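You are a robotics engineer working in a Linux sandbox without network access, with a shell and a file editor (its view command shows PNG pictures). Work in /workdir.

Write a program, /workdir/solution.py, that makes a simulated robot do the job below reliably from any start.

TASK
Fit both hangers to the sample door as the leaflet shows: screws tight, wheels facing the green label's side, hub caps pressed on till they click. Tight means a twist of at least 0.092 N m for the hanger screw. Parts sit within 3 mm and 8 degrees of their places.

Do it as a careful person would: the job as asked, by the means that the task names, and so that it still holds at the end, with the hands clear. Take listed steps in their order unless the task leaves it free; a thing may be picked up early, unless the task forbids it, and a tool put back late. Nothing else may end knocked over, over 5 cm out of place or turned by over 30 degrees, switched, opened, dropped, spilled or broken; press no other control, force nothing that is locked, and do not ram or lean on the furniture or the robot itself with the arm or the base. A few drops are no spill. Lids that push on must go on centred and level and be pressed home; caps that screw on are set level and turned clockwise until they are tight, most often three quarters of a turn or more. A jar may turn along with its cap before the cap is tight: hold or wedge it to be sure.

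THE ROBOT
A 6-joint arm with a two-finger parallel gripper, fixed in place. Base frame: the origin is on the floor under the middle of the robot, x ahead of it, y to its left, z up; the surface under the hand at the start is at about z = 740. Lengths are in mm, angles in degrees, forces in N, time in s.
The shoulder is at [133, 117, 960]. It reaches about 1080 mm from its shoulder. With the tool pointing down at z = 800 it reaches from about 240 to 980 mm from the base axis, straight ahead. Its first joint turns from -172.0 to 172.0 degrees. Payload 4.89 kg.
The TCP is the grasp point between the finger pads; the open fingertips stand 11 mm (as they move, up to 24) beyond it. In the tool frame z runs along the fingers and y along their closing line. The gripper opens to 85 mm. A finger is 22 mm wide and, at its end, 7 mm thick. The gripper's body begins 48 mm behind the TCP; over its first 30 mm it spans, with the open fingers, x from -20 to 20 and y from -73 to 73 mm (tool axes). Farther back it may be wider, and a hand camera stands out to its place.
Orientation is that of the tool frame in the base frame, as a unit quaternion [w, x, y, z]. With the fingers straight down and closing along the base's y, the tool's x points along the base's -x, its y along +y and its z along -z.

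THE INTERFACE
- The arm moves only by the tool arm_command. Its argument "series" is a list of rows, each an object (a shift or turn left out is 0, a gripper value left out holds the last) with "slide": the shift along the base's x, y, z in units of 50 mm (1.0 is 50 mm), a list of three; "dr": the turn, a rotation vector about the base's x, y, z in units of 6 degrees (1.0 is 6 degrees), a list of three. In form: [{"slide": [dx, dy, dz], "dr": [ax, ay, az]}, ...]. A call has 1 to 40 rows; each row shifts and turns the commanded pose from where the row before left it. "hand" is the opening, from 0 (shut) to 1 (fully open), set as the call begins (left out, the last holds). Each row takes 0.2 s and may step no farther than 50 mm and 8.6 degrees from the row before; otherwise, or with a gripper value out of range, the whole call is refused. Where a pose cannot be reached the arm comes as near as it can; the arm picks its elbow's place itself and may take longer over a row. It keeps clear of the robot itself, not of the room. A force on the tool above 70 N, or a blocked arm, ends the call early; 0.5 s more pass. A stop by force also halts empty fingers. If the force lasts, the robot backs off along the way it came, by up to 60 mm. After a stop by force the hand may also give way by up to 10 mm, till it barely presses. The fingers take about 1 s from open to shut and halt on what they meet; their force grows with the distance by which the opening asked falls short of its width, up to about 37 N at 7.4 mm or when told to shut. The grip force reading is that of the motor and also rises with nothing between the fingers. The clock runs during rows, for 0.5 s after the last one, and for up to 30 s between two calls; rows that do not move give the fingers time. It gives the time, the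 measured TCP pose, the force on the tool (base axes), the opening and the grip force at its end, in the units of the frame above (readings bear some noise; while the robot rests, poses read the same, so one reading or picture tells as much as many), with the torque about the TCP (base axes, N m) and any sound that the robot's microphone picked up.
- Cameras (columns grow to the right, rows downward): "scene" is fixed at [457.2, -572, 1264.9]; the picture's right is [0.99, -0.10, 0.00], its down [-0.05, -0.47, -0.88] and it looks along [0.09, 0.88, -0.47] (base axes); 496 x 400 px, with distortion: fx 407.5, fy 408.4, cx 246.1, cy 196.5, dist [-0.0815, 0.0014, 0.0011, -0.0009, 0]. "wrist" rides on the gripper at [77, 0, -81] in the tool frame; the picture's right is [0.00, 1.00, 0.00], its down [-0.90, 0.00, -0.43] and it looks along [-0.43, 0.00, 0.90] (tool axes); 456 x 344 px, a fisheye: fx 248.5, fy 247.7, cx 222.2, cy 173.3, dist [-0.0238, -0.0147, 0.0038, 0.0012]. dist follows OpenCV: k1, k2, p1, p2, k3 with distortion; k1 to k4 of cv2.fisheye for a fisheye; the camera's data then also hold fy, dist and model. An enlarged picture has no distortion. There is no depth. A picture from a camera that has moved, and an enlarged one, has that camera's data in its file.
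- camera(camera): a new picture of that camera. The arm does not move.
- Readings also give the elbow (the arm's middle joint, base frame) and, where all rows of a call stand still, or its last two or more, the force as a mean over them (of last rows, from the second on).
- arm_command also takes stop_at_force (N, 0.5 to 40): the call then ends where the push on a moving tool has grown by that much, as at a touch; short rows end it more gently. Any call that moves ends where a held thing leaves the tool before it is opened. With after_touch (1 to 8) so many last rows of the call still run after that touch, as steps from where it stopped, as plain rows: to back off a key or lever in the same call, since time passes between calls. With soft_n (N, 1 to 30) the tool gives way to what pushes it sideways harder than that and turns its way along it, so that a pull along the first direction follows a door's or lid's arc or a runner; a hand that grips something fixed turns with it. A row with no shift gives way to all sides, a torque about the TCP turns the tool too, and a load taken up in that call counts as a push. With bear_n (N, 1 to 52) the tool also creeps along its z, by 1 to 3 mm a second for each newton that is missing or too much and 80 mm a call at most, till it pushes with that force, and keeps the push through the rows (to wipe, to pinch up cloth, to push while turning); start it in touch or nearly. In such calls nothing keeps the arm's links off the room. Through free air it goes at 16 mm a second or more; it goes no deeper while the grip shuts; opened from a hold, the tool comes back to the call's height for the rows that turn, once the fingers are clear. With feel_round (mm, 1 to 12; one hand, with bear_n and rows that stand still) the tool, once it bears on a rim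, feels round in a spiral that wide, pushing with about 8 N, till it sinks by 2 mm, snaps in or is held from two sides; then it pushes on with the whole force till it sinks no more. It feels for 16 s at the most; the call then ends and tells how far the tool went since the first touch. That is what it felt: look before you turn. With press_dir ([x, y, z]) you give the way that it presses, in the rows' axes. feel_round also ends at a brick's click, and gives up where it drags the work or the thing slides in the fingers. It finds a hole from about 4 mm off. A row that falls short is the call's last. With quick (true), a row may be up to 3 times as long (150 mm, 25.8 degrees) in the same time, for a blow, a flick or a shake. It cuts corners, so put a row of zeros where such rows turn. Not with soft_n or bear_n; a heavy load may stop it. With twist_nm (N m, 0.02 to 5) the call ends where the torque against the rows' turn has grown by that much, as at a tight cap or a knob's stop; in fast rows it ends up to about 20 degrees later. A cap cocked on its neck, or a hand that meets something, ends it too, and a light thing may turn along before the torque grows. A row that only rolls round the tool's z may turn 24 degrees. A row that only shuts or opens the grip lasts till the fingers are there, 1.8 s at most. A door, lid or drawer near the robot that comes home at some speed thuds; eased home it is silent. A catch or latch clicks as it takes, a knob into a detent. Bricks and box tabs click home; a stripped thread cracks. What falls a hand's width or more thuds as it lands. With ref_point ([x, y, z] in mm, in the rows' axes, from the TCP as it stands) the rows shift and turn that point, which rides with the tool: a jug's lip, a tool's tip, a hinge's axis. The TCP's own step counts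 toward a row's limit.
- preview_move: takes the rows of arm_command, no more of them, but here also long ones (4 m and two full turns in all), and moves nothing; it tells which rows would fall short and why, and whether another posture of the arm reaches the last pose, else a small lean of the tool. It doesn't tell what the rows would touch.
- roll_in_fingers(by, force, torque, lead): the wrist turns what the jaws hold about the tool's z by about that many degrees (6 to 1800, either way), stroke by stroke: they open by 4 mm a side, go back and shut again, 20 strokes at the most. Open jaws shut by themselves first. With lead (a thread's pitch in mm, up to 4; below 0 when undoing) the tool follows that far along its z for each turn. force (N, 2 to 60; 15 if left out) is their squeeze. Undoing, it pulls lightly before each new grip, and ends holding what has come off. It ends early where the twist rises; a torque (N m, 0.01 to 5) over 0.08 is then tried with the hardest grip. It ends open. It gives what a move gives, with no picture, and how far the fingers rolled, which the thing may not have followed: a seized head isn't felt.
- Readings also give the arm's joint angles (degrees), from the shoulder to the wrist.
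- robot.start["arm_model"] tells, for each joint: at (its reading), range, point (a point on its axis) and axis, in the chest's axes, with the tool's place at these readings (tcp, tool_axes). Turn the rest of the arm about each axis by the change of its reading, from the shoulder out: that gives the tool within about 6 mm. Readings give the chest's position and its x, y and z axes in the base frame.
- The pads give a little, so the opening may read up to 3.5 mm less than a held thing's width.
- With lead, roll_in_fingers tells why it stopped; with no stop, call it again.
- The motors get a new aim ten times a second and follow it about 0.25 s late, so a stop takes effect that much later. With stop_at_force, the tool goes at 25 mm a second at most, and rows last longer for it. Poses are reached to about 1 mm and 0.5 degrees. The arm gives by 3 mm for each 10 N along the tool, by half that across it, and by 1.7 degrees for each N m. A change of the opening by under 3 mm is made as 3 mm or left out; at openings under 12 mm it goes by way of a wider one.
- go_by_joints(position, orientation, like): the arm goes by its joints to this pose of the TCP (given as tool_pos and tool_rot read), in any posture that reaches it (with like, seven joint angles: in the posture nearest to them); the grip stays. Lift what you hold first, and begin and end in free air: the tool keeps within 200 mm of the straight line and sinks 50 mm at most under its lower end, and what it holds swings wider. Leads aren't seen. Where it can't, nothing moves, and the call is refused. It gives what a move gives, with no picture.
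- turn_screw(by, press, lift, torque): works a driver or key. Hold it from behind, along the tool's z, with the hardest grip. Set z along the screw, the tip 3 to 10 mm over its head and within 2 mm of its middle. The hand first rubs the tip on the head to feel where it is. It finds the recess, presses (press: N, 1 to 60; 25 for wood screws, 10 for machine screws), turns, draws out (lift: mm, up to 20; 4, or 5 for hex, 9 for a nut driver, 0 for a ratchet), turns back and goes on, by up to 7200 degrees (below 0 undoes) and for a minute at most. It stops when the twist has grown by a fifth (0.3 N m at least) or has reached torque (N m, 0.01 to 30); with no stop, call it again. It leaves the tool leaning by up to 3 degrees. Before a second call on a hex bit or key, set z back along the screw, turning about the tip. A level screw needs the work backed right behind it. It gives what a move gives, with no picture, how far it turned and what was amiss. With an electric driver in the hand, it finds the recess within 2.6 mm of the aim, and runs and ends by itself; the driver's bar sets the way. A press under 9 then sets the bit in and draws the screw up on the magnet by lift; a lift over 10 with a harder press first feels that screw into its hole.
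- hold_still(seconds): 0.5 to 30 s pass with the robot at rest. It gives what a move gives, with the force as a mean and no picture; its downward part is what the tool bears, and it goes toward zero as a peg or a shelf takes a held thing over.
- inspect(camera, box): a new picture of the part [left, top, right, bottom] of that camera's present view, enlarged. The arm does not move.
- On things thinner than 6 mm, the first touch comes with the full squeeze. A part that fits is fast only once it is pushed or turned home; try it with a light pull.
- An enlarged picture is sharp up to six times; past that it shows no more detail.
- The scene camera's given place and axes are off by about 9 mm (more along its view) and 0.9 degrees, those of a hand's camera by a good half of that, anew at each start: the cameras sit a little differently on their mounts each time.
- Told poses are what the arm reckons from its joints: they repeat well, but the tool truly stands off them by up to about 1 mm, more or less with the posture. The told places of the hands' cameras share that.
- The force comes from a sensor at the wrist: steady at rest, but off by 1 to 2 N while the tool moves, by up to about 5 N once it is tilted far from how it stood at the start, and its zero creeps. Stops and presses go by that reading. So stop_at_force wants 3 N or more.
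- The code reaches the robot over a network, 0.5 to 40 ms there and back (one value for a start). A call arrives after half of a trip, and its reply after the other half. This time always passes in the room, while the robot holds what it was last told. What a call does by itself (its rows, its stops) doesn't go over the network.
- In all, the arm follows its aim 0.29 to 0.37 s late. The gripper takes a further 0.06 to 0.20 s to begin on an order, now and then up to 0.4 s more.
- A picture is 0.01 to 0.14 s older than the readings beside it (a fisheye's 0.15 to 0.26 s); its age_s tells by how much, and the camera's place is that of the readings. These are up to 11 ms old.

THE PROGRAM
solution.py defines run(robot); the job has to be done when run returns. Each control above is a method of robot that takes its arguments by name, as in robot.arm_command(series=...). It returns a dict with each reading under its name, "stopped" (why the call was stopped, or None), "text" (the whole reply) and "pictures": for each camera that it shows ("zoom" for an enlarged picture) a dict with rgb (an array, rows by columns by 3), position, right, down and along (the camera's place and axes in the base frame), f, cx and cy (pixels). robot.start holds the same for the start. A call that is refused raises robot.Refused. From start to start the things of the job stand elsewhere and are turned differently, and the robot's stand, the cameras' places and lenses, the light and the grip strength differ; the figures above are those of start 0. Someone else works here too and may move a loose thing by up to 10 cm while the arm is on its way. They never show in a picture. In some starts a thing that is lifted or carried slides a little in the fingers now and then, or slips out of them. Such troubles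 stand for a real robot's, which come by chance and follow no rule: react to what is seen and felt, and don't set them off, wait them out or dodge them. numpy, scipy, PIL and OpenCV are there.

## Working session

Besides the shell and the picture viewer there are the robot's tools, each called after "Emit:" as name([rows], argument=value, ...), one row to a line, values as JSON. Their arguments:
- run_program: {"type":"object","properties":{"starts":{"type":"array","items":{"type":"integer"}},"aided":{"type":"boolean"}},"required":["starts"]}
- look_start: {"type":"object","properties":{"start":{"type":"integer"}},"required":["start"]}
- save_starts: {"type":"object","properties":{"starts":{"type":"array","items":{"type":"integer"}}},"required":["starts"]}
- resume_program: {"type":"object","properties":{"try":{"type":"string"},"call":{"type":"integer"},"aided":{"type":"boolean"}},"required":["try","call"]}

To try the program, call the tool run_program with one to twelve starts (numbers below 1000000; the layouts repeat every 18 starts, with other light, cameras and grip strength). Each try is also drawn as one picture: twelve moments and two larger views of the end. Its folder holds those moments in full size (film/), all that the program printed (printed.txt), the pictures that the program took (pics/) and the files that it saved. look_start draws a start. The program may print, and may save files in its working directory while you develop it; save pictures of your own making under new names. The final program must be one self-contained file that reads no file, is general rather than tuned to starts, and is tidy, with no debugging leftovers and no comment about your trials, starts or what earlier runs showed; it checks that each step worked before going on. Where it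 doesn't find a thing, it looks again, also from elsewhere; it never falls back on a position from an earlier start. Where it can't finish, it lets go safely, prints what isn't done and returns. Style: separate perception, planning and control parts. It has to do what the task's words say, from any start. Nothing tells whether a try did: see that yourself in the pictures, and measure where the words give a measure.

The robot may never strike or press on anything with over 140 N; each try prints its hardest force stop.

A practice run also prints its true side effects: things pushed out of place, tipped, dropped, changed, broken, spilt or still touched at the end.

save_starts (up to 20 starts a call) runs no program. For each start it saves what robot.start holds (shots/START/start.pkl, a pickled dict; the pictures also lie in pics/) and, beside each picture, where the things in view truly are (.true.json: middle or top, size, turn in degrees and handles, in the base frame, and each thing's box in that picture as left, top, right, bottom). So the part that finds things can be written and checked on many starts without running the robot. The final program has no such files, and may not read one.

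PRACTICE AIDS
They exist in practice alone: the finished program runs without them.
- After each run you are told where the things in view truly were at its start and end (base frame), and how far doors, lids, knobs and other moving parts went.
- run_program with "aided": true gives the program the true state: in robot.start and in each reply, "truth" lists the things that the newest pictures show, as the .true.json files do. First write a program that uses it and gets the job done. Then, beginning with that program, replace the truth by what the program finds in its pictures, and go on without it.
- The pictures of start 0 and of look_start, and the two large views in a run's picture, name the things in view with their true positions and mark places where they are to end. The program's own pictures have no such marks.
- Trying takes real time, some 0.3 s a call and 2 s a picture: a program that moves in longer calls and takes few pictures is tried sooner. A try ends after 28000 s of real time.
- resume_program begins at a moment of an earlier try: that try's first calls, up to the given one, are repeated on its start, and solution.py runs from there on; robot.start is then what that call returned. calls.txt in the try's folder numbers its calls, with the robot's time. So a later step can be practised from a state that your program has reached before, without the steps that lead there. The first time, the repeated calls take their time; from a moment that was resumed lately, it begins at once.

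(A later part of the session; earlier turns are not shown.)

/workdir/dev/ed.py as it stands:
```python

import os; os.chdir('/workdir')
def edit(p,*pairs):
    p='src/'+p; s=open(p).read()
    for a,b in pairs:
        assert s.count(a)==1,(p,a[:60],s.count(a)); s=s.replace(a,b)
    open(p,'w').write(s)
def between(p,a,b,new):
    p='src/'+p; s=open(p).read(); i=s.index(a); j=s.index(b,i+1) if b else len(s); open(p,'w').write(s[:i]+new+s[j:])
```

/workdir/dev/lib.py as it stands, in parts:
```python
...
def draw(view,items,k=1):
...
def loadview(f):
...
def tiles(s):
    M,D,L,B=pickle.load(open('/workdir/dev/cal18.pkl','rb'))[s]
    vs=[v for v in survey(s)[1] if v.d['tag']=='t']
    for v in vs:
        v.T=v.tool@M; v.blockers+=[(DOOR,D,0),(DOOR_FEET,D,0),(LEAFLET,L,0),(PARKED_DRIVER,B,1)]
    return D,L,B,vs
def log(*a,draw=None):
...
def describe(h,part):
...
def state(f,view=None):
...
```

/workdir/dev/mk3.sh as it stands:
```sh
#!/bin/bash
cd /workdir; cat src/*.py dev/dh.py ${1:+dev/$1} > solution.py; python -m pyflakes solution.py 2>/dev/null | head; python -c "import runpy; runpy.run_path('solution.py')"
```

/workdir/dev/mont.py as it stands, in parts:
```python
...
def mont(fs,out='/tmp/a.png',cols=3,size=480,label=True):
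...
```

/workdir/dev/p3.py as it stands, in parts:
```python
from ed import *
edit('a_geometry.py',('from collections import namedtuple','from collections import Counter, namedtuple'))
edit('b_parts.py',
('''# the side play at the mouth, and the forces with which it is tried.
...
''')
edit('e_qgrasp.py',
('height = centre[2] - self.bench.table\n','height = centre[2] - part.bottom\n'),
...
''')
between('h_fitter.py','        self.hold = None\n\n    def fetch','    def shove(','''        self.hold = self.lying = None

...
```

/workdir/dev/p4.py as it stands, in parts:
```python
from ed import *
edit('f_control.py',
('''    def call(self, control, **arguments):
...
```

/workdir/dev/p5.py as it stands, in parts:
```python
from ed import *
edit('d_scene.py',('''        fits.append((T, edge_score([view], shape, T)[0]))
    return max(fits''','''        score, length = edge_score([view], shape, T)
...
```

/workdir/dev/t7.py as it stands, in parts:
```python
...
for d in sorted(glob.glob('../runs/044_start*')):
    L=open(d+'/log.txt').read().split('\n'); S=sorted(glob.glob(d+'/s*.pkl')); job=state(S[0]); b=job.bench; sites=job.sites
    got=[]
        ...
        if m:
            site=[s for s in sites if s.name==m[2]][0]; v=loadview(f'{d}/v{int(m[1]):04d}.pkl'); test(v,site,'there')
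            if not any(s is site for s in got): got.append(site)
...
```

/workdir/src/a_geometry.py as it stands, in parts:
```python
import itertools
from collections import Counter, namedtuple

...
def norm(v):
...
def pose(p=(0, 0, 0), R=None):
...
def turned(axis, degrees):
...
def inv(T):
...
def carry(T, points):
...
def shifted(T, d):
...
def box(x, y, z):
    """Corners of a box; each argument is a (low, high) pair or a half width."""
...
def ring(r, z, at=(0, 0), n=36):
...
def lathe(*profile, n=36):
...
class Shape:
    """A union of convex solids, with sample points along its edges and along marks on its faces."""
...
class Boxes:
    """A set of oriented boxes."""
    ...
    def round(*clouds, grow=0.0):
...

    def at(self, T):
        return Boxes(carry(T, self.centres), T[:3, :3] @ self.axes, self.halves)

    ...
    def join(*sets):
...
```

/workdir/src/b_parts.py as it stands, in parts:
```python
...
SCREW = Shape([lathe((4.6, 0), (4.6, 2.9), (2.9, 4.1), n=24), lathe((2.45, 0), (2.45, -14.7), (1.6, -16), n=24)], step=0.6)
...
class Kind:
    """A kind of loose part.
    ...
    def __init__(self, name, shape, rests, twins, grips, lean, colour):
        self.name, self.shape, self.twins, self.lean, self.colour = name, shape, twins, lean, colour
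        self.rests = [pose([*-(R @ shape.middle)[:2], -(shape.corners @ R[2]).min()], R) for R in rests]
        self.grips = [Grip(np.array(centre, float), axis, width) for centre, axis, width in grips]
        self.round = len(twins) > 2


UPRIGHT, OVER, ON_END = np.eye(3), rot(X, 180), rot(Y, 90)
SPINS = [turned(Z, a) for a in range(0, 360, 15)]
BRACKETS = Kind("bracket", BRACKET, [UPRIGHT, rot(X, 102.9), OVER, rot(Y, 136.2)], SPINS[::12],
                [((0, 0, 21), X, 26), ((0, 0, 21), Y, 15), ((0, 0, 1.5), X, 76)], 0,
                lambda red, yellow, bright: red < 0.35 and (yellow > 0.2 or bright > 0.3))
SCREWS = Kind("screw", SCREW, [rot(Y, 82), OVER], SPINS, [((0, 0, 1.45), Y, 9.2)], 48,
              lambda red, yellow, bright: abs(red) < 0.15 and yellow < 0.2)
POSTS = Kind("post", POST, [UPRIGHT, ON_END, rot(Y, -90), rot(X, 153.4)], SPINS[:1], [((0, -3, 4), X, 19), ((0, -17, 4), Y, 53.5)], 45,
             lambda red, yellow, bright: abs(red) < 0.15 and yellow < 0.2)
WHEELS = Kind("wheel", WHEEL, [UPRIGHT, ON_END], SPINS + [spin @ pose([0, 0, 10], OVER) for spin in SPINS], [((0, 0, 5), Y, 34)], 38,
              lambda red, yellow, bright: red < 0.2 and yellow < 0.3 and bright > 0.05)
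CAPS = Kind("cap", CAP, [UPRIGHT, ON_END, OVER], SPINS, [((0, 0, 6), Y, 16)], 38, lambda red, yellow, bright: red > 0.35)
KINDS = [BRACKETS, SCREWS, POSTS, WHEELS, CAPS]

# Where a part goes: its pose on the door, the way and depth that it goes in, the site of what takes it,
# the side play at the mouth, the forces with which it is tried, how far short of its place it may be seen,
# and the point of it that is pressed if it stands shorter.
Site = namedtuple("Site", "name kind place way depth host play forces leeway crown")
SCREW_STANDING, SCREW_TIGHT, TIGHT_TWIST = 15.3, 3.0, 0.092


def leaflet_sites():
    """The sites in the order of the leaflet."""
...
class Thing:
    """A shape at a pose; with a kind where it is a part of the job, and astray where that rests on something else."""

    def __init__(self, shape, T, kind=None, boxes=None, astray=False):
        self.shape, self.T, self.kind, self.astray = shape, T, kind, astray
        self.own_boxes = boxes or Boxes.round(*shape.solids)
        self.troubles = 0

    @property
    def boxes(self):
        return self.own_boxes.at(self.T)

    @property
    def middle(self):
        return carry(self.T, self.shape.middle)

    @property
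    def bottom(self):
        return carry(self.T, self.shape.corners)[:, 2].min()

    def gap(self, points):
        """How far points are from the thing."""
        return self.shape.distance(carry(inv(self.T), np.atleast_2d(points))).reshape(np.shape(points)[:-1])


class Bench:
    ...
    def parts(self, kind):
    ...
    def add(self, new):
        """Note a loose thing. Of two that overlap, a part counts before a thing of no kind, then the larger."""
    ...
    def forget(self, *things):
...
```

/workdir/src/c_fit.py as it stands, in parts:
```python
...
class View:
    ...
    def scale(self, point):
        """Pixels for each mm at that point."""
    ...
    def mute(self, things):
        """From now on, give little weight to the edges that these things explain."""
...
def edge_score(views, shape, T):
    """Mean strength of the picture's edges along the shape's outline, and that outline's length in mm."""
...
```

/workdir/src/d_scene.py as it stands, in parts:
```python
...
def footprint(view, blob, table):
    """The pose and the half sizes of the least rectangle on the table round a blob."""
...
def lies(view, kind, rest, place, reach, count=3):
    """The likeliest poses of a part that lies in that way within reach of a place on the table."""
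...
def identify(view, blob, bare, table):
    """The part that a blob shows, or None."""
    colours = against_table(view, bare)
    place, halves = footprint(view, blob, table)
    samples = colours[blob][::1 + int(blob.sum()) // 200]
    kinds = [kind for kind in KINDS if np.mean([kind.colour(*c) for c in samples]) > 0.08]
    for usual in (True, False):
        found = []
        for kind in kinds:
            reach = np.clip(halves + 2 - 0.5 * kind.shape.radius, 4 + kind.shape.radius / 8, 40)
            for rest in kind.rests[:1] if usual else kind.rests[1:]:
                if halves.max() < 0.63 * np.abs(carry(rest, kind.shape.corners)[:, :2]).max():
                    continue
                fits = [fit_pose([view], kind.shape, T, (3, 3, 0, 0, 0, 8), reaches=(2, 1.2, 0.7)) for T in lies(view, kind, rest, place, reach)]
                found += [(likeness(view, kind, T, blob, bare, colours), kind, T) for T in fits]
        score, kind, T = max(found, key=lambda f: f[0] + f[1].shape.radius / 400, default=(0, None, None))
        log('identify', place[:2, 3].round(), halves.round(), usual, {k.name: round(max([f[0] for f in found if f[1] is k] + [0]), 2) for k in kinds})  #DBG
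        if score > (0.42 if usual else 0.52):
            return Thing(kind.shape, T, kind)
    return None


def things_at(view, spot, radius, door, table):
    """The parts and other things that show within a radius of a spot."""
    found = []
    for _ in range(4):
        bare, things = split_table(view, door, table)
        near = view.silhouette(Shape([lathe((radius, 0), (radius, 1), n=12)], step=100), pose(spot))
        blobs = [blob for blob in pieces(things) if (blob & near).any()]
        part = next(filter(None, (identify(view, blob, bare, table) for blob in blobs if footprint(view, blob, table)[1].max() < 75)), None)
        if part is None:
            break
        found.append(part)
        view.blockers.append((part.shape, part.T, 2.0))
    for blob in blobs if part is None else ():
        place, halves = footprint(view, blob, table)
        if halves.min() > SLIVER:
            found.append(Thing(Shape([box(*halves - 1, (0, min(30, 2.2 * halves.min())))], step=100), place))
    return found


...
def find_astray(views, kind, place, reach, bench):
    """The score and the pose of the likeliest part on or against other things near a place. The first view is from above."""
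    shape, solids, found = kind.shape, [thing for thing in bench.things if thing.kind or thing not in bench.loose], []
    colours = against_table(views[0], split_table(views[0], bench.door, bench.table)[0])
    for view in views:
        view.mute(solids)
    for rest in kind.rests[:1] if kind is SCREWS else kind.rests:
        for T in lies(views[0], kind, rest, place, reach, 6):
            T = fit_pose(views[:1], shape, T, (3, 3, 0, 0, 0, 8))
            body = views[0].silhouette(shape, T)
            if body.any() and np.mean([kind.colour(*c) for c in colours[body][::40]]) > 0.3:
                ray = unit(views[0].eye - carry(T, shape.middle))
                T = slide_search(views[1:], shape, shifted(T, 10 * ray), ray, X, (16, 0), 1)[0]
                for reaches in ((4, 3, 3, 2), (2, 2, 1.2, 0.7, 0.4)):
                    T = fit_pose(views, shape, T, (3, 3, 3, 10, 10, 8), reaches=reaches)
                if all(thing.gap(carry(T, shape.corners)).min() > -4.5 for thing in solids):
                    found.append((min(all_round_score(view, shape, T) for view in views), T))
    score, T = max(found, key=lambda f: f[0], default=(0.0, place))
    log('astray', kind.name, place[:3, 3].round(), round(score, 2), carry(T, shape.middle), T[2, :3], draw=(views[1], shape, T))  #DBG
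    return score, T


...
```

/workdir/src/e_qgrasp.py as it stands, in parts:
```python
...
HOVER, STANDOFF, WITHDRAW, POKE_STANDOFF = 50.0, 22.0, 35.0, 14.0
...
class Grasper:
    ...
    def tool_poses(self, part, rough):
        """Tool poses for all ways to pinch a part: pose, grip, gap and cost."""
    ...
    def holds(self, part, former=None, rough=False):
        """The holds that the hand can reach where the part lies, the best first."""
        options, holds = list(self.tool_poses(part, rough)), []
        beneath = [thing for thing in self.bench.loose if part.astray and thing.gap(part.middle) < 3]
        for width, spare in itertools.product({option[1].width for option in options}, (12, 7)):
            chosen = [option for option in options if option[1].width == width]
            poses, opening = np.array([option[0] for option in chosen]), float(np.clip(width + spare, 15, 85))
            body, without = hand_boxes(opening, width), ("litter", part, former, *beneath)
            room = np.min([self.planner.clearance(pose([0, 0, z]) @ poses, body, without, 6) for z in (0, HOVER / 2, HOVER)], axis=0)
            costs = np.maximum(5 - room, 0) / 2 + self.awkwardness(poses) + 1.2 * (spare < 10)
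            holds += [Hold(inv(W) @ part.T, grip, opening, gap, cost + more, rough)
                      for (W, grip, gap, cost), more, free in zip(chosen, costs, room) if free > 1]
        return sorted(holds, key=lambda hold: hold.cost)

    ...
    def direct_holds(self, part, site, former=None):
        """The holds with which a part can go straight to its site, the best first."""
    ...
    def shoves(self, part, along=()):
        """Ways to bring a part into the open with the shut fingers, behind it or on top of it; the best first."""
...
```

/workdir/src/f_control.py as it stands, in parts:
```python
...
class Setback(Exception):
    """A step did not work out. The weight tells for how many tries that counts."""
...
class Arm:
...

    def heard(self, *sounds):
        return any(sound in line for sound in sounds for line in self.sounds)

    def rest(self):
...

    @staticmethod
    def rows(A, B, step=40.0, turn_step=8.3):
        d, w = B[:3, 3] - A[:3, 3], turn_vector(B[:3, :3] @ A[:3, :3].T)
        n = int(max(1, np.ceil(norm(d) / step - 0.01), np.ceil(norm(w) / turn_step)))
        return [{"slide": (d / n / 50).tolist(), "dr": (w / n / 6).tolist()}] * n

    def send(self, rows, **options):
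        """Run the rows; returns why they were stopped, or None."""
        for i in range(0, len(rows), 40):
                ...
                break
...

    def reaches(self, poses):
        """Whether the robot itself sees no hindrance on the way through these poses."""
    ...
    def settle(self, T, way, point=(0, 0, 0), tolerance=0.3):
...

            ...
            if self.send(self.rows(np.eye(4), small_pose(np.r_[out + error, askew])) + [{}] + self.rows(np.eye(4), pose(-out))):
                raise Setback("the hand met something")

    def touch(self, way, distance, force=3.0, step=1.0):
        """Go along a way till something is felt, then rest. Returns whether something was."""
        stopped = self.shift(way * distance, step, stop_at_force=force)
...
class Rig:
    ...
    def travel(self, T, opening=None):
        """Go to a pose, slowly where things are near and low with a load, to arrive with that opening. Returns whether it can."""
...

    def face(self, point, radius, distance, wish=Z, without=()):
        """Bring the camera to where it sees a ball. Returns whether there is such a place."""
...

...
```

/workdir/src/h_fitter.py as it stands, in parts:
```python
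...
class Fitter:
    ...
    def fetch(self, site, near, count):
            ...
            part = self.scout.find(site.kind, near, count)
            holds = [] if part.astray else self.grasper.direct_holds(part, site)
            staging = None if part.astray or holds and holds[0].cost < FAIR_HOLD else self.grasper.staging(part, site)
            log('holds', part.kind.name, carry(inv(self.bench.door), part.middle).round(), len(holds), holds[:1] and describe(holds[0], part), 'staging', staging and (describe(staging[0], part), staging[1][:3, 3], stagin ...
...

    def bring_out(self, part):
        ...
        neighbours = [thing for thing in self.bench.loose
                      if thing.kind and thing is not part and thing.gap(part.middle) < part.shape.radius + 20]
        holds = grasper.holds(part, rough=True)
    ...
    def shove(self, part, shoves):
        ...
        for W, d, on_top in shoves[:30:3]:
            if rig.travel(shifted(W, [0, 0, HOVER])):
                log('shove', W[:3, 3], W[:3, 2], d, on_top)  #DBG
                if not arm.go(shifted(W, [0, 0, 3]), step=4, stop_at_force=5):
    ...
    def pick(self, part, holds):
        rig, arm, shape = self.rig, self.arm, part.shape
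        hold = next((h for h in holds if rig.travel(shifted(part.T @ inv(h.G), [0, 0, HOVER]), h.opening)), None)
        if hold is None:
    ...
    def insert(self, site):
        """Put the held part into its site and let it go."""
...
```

```bash
cd /workdir && python - <<'E'
import sys; sys.path.insert(0,'dev')
from ed import *
edit('a_geometry.py',('''    def at(self, T):
        return Boxes(carry''','''    @staticmethod
    def drum(corners):
        """Four boxes that make an eight-sided drum round a body of revolution."""
        slab = Boxes.round(corners * [1, np.tan(np.pi / 8), 1])
        return Boxes.join(*(slab.at(turned(Z, yaw)) for yaw in (0, 45, 90, 135)))

    def at(self, T):
        return Boxes(carry'''))
edit('b_parts.py',('''        self.round = len(twins) > 2
''','''        self.round = len(twins) > 2
        self.boxes = Boxes.drum(shape.corners) if self.round and shape.radius > 15 else Boxes.round(*shape.solids)
'''),
('''KINDS = [BRACKETS, SCREWS, POSTS, WHEELS, CAPS]
''','''KINDS = [BRACKETS, SCREWS, POSTS, WHEELS, CAPS]

# Things that lie about and are to stay where they are.
SCREW_BLOCK = Shape([box(50, 20, (0, 20))], [(ring(2.4, 20, (x, 0), 12), Z) for x in (-37.5, -12.5, 12.5, 37.5)], step=1.5)
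DOOR_STOP = Shape([lathe((19, 0), (19, 17), (16, 20.5))], [(ring(6.2, 20.5), Z)])
PULL_HANDLE = Shape([box(56, 6.5, (14, 21)), box((43, 56), 6.5, (0, 14)), box((-56, -43), 6.5, (0, 14))], step=1.5)
BYSTANDERS = [Kind("screw block", SCREW_BLOCK, [UPRIGHT], SPINS[::12], [], 0, lambda red, yellow, bright: yellow > 0.2),
              Kind("door stop", DOOR_STOP, [UPRIGHT], SPINS, [], 0, lambda red, yellow, bright: abs(red) < 0.2 and bright < -0.25),
              Kind("pull handle", PULL_HANDLE, [UPRIGHT], SPINS[::12], [], 0, lambda red, yellow, bright: abs(red) < 0.15 and yellow < 0.2)]
'''),
('''        self.own_boxes = boxes or Boxes.round(*shape.solids)''','''        self.own_boxes = kind.boxes if kind else boxes or Boxes.round(*shape.solids)'''),
('''    """A shape at a pose; with a kind where it is a part of the job, and astray where that rests on something else."""''',
 '''    """A shape at a pose; with a kind where that is known, and astray where it rests on or against something else."""'''))
edit('d_scene.py',("kinds = [kind for kind in KINDS if np.mean","kinds = [kind for kind in KINDS + BYSTANDERS if np.mean"),
("footprint(view, blob, table)[1].max() < 75)","footprint(view, blob, table)[1].max() < 95)"),
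('''    """The part that a blob shows, or None."""''','''    """The thing of a known kind that a blob shows, or None."""'''))
edit('e_qgrasp.py',("if part.astray and thing.gap(part.middle) < 3]","if part.astray and thing.kind not in BYSTANDERS and thing.gap(part.middle) < 3]"),
("body, without, 6) for z in (0, HOVER / 2, HOVER)], axis=0)","body, without, 6) for z in lifts], axis=0)"),
("        options, holds = list(self.tool_poses(part, rough)), []\n","        options, holds, lifts = list(self.tool_poses(part, rough)), [], (2 * part.astray, HOVER / 2, HOVER)\n"))
edit('f_control.py',('''                raise Setback("the hand met something")
''','''                raise Setback("the hand met something")
        if norm(carry(T, point) - carry(self.T, point)) > 3:
            raise Setback("the hand does not get to its place")
'''),
('''    def face(self, point''','''    def hover(self, T, opening=None):
        """Go to just above a pose. Returns whether the arm is there and could go down to the pose."""
        return self.travel(shifted(T, [0, 0, HOVER]), opening) and self.arm.reaches([T])

    def face(self, point'''))
edit('h_fitter.py',("if rig.travel(shifted(part.T @ inv(h.G), [0, 0, HOVER]), h.opening))","if rig.hover(part.T @ inv(h.G), h.opening))"),
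("""            if rig.travel(shifted(W, [0, 0, HOVER])):
                log('shove'""","""            if rig.hover(W):
                log('shove'"""),
("""            if rig.travel(shifted(W, [0, 0, HOVER])):
                if not""","""            if rig.hover(W):
                if not"""),
("if thing.kind and thing is not part and","if thing.kind in KINDS and thing is not part and"),
("""            holds = [] if part.astray else self.grasper.direct_holds(part, site)
            staging = None if part.astray or holds""","""            awkward = part.astray or part.troubles > 2
            holds = [] if awkward else self.grasper.direct_holds(part, site)
            staging = None if awkward or holds"""))
E
cat > /tmp/t9.py <<'E'
import sys,re,time; sys.path.insert(0,'/workdir/dev')
from lib import *
ims=[]; runs=sys.argv[1:]
for d in runs:
    S=sorted(glob.glob(d+'/s[0-9]*.pkl')); job=state(S[0]); b=job.bench; n0=int(S[0][-8:-4]); out=[]
    for l in open(d+'/log.txt'):
        m=re.match(r'\[(\d+)\] examined \[(.*?)\] (.*)',l)
        if not m or int(m[1])>n0: continue
        v=loadview(f'{d}/v{int(m[1]):04d}.pkl'); spot=np.array(m[2].split(),float); v.blockers+=[(t.shape,t.T,-.5) for t in b.placed.values()]
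        radius=v.size[0]/2/v.scale(spot)-45; t=time.time(); f=things_at(v,spot,max(radius,5),b.door,b.table)
        old=re.findall(r"\('(\w+)'|\(\[",m[3]); new=[x.kind.name if x.kind else '' for x in f]
        if sorted(old)!=sorted(new): out.append(f"{m[1]}:{old}->{[(x.kind.name if x.kind else '?',round(edge_score([loadview(f'{d}/v{int(m[1]):04d}.pkl')],x.shape,x.T)[0],2)) for x in f]}")
        elif '' in old: out.append(f'{m[1]}:?{carry(inv(b.door),spot)[:2].round()}')
    print(d[-7:],*out)
E
(python /tmp/t9.py runs/049_start{58,59,62,63,64} > /tmp/o1 & python /tmp/t9.py runs/049_start{65,66,67,70,71} > /tmp/o2; wait); cat /tmp/o1 /tmp/o2 | sed 's/np.float64//g; s/[()]//g'
```

```text
start58 69:['bracket']->['bracket', 0.81, '?', 0.38] 70:['screw']->['screw', 0.59, 'screw', 0.57] 72:['screw']->['screw', 0.55, 'screw', 0.55, 'wheel', 0.8] 76:['screw']->['wheel', 0.75, 'screw', 0.56] 77:['']->['screw block', 0.86] 97:['']->['door stop', 0.69] 98:['']->['pull handle', 0.72]
start59 77:['']->['screw', 0.63, 'screw', 0.59, '?', 0.55] 78:['screw']->['bracket', 0.61, 'screw', 0.56, '?', 0.31] 95:['']->['pull handle', 0.73] 96:['']->['door stop', 0.76]
start62 70:['post']->['bracket', 0.84, 'post', 0.66, '?', 0.22] 72:['bracket']->['bracket', 0.82, 'screw', 0.57] 79:['screw']->['wheel', 0.8, 'screw', 0.59] 80:['']->['screw block', 0.87] 102:['']->['door stop', 0.77] 103:['']->['pull handle', 0.69]
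start63 70:[]->['?', 0.3] 76:['screw']->['screw', 0.56, 'screw block', 0.85] 77:['']->['screw block', 0.85] 98:['']->['door stop', 0.73] 99:['']->['pull handle', 0.73]
start64 70:['bracket']->['bracket', 0.83, 'screw', 0.63] 74:['wheel']->['wheel', 0.81, 'screw', 0.61] 76:['screw']->['wheel', 0.8, 'screw', 0.58, 'screw block', 0.85] 77:['']->['screw block', 0.85] 94:['']->['door stop', 0.71] 95:['']->['pull handle', 0.78]
start65 68:['']->['cap', 0.78, '?', 0.12] 71:['bracket']->['bracket', 0.77, 'post', 0.71] 73:['post']->['bracket', 0.73, 'post', 0.7] 75:['']->['screw block', 0.85] 96:['']->['pull handle', 0.65] 97:['']->['door stop', 0.65]
start66 75:['screw']->['screw', 0.64, 'wheel', 0.86] 78:['wheel']->['screw', 0.61, 'wheel', 0.85, 'screw block', 0.89] 79:['']->['screw block', 0.88] 90:['']->['post', 0.75] 103:['']->['wheel', 0.83, 'screw block', 0.87] 105:['']->['door stop', 0.78] 106:?[-462.  -75.] 111:['screw']->['post', 0.7]
start67 73:['screw']->['screw', 0.62, 'screw', 0.62] 74:['screw']->['screw', 0.62, 'screw', 0.63] 80:?[-219.   79.] 102:['']->['screw block', 0.84] 103:['']->['pull handle', 0.74] 105:['']->['door stop', 0.7]
start70 68:['post']->['post', 0.66, 'post', 0.68, 'screw', 0.63] 69:[]->['?', 0.43, '?', 0.65] 73:['cap']->['wheel', 0.83, 'cap', 0.85] 76:['']->['screw block', 0.88] 94:['']->['door stop', 0.75] 95:['']->['pull handle', 0.79]
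start71 74:['cap']->['cap', 0.8, 'wheel', 0.79] 77:['']->['screw block', 0.86] 96:['']->['door stop', 0.75] 97:['']->['screw', 0.59, 'pull handle', 0.7]
```

```bash
cd /workdir && cat > /tmp/t10.py <<'E'
import sys,re,time; sys.path.insert(0,'/workdir/dev')
from lib import *
d='/workdir/runs/049_start65'; job=state(d+'/s0352.pkl'); b=job.bench; g=job.fitter.grasper
L=lambda n:loadview(f'{d}/v{n:04d}.pkl')
b.forget(*b.parts(None)); ims=[]
for n,spot,r in ((519,[635,-111,741],30),(537,[762,-113,741],62),(483,[620,89,741],55)):
    v=L(n); v.blockers+=[(t.shape,t.T,-.5) for t in b.placed.values()]
    f=things_at(v,np.array(spot,float),r,b.door,b.table); print([(x.kind and x.kind.name,x.middle) for x in f]); [b.add(x) for x in f]
for n in (524,542,488,1823):
    v=L(n); ims.append(draw(v,[(t.shape,t.T) for t in b.loose if t.kind in BYSTANDERS]))
stop=b.parts(BYSTANDERS[1])[0]; vs=[L(520),L(524)]
for v in vs: v.blockers.append((stop.shape,stop.T,1.0))
sc,T=find_astray(vs,SCREWS,pose([*stop.middle[:2],b.table]),np.array([29,29.]),b); part=Thing(SCREW,T,SCREWS,astray=True); print(sc,part.middle,stop.gap(carry(T,SCREW.corners)).min())
b.add(part); H=g.holds(part,rough=True); print(len(H),[describe(h,part) for h in H[:30:10]],len(g.shoves(part)))
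mont(ims,cols=4,size=400)
E
python /tmp/t10.py
```

```text
[('door stop', array([ 635.88, -110.85,  751.36]))]
[('pull handle', array([ 761.68, -110.58,  751.61]))]
[('screw block', array([620.69,  89.04, 751.11]))]
0.0 [ 635.88 -110.85  735.16] -4.100000000000023
0 [] 0
```

View /tmp/a.png

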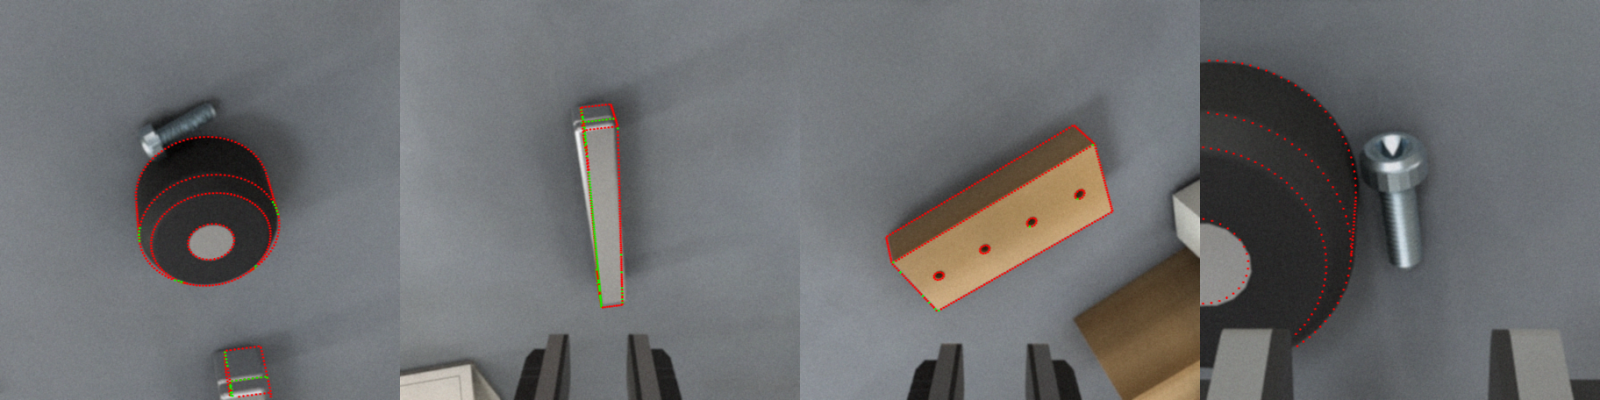

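```bash
cd /workdir && python - <<'E'
import sys; sys.path.insert(0,'dev')
from ed import *
edit('a_geometry.py',("import itertools\n","import copy\nimport itertools\n"))
edit('b_parts.py',("box(56, 6.5, (14, 21)), box((43, 56), 6.5, (0, 14)), box((-56, -43), 6.5, (0, 14))","box(56, 7.6, (14, 21)), box((43, 56), 7.6, (0, 14)), box((-56, -43), 7.6, (0, 14))"))
edit('d_scene.py',("""        view.mute(solids)
""","""        view.mute(solids)
    unblocked = copy.copy(views[0])
    unblocked.blockers = []
"""),("for T in lies(views[0], kind, rest, place, reach, 6):","for T in lies(unblocked, kind, rest, place, reach, 6):"))
E
python /tmp/t10.py; python /tmp/t9.py runs/049_start{66,67} | sed 's/np.float64//g; s/[()]//g' | grep -o -E "[0-9]+:(\?\[[^]]*\]|\[''\]->\[[^]]*\])" | tr '\n' ' '
```

```text
[('door stop', array([ 635.88, -110.85,  751.36]))]
[('pull handle', array([ 761.69, -111.17,  751.61]))]
[('screw block', array([620.69,  89.04, 751.11]))]
0.4274148581757886 [ 610.68 -113.88  745.11] 1.2755073165069142
68 [{'lean': 0, 'az': 165, 'camup': True, 'w': np.float64(22.0), 'op': 34.0, 'cost': 1.8}, {'lean': 0, 'az': 165, 'camup': True, 'w': np.float64(22.0), 'op': 29.0, 'cost': 3.0}, {'lean': 6, 'az': 20, 'camup': True, 'w': np.float64(22.0), 'op': 34.0, 'cost': 3.9}] 160
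79:['']->['screw block', 0.88] 90:['']->['post', 0.75] 103:['']->['wheel', 0.83, 'screw block', 0.87] 105:['']->['door stop', 0.78] 106:?[-462.  -75.] 80:?[-219.   79.] 102:['']->['screw block', 0.84] 103:['']->['pull handle', 0.8] 105:['']->['door stop', 0.7] 
```

```bash
cd /workdir && dev/mk3.sh
```

```text
(no output)
```

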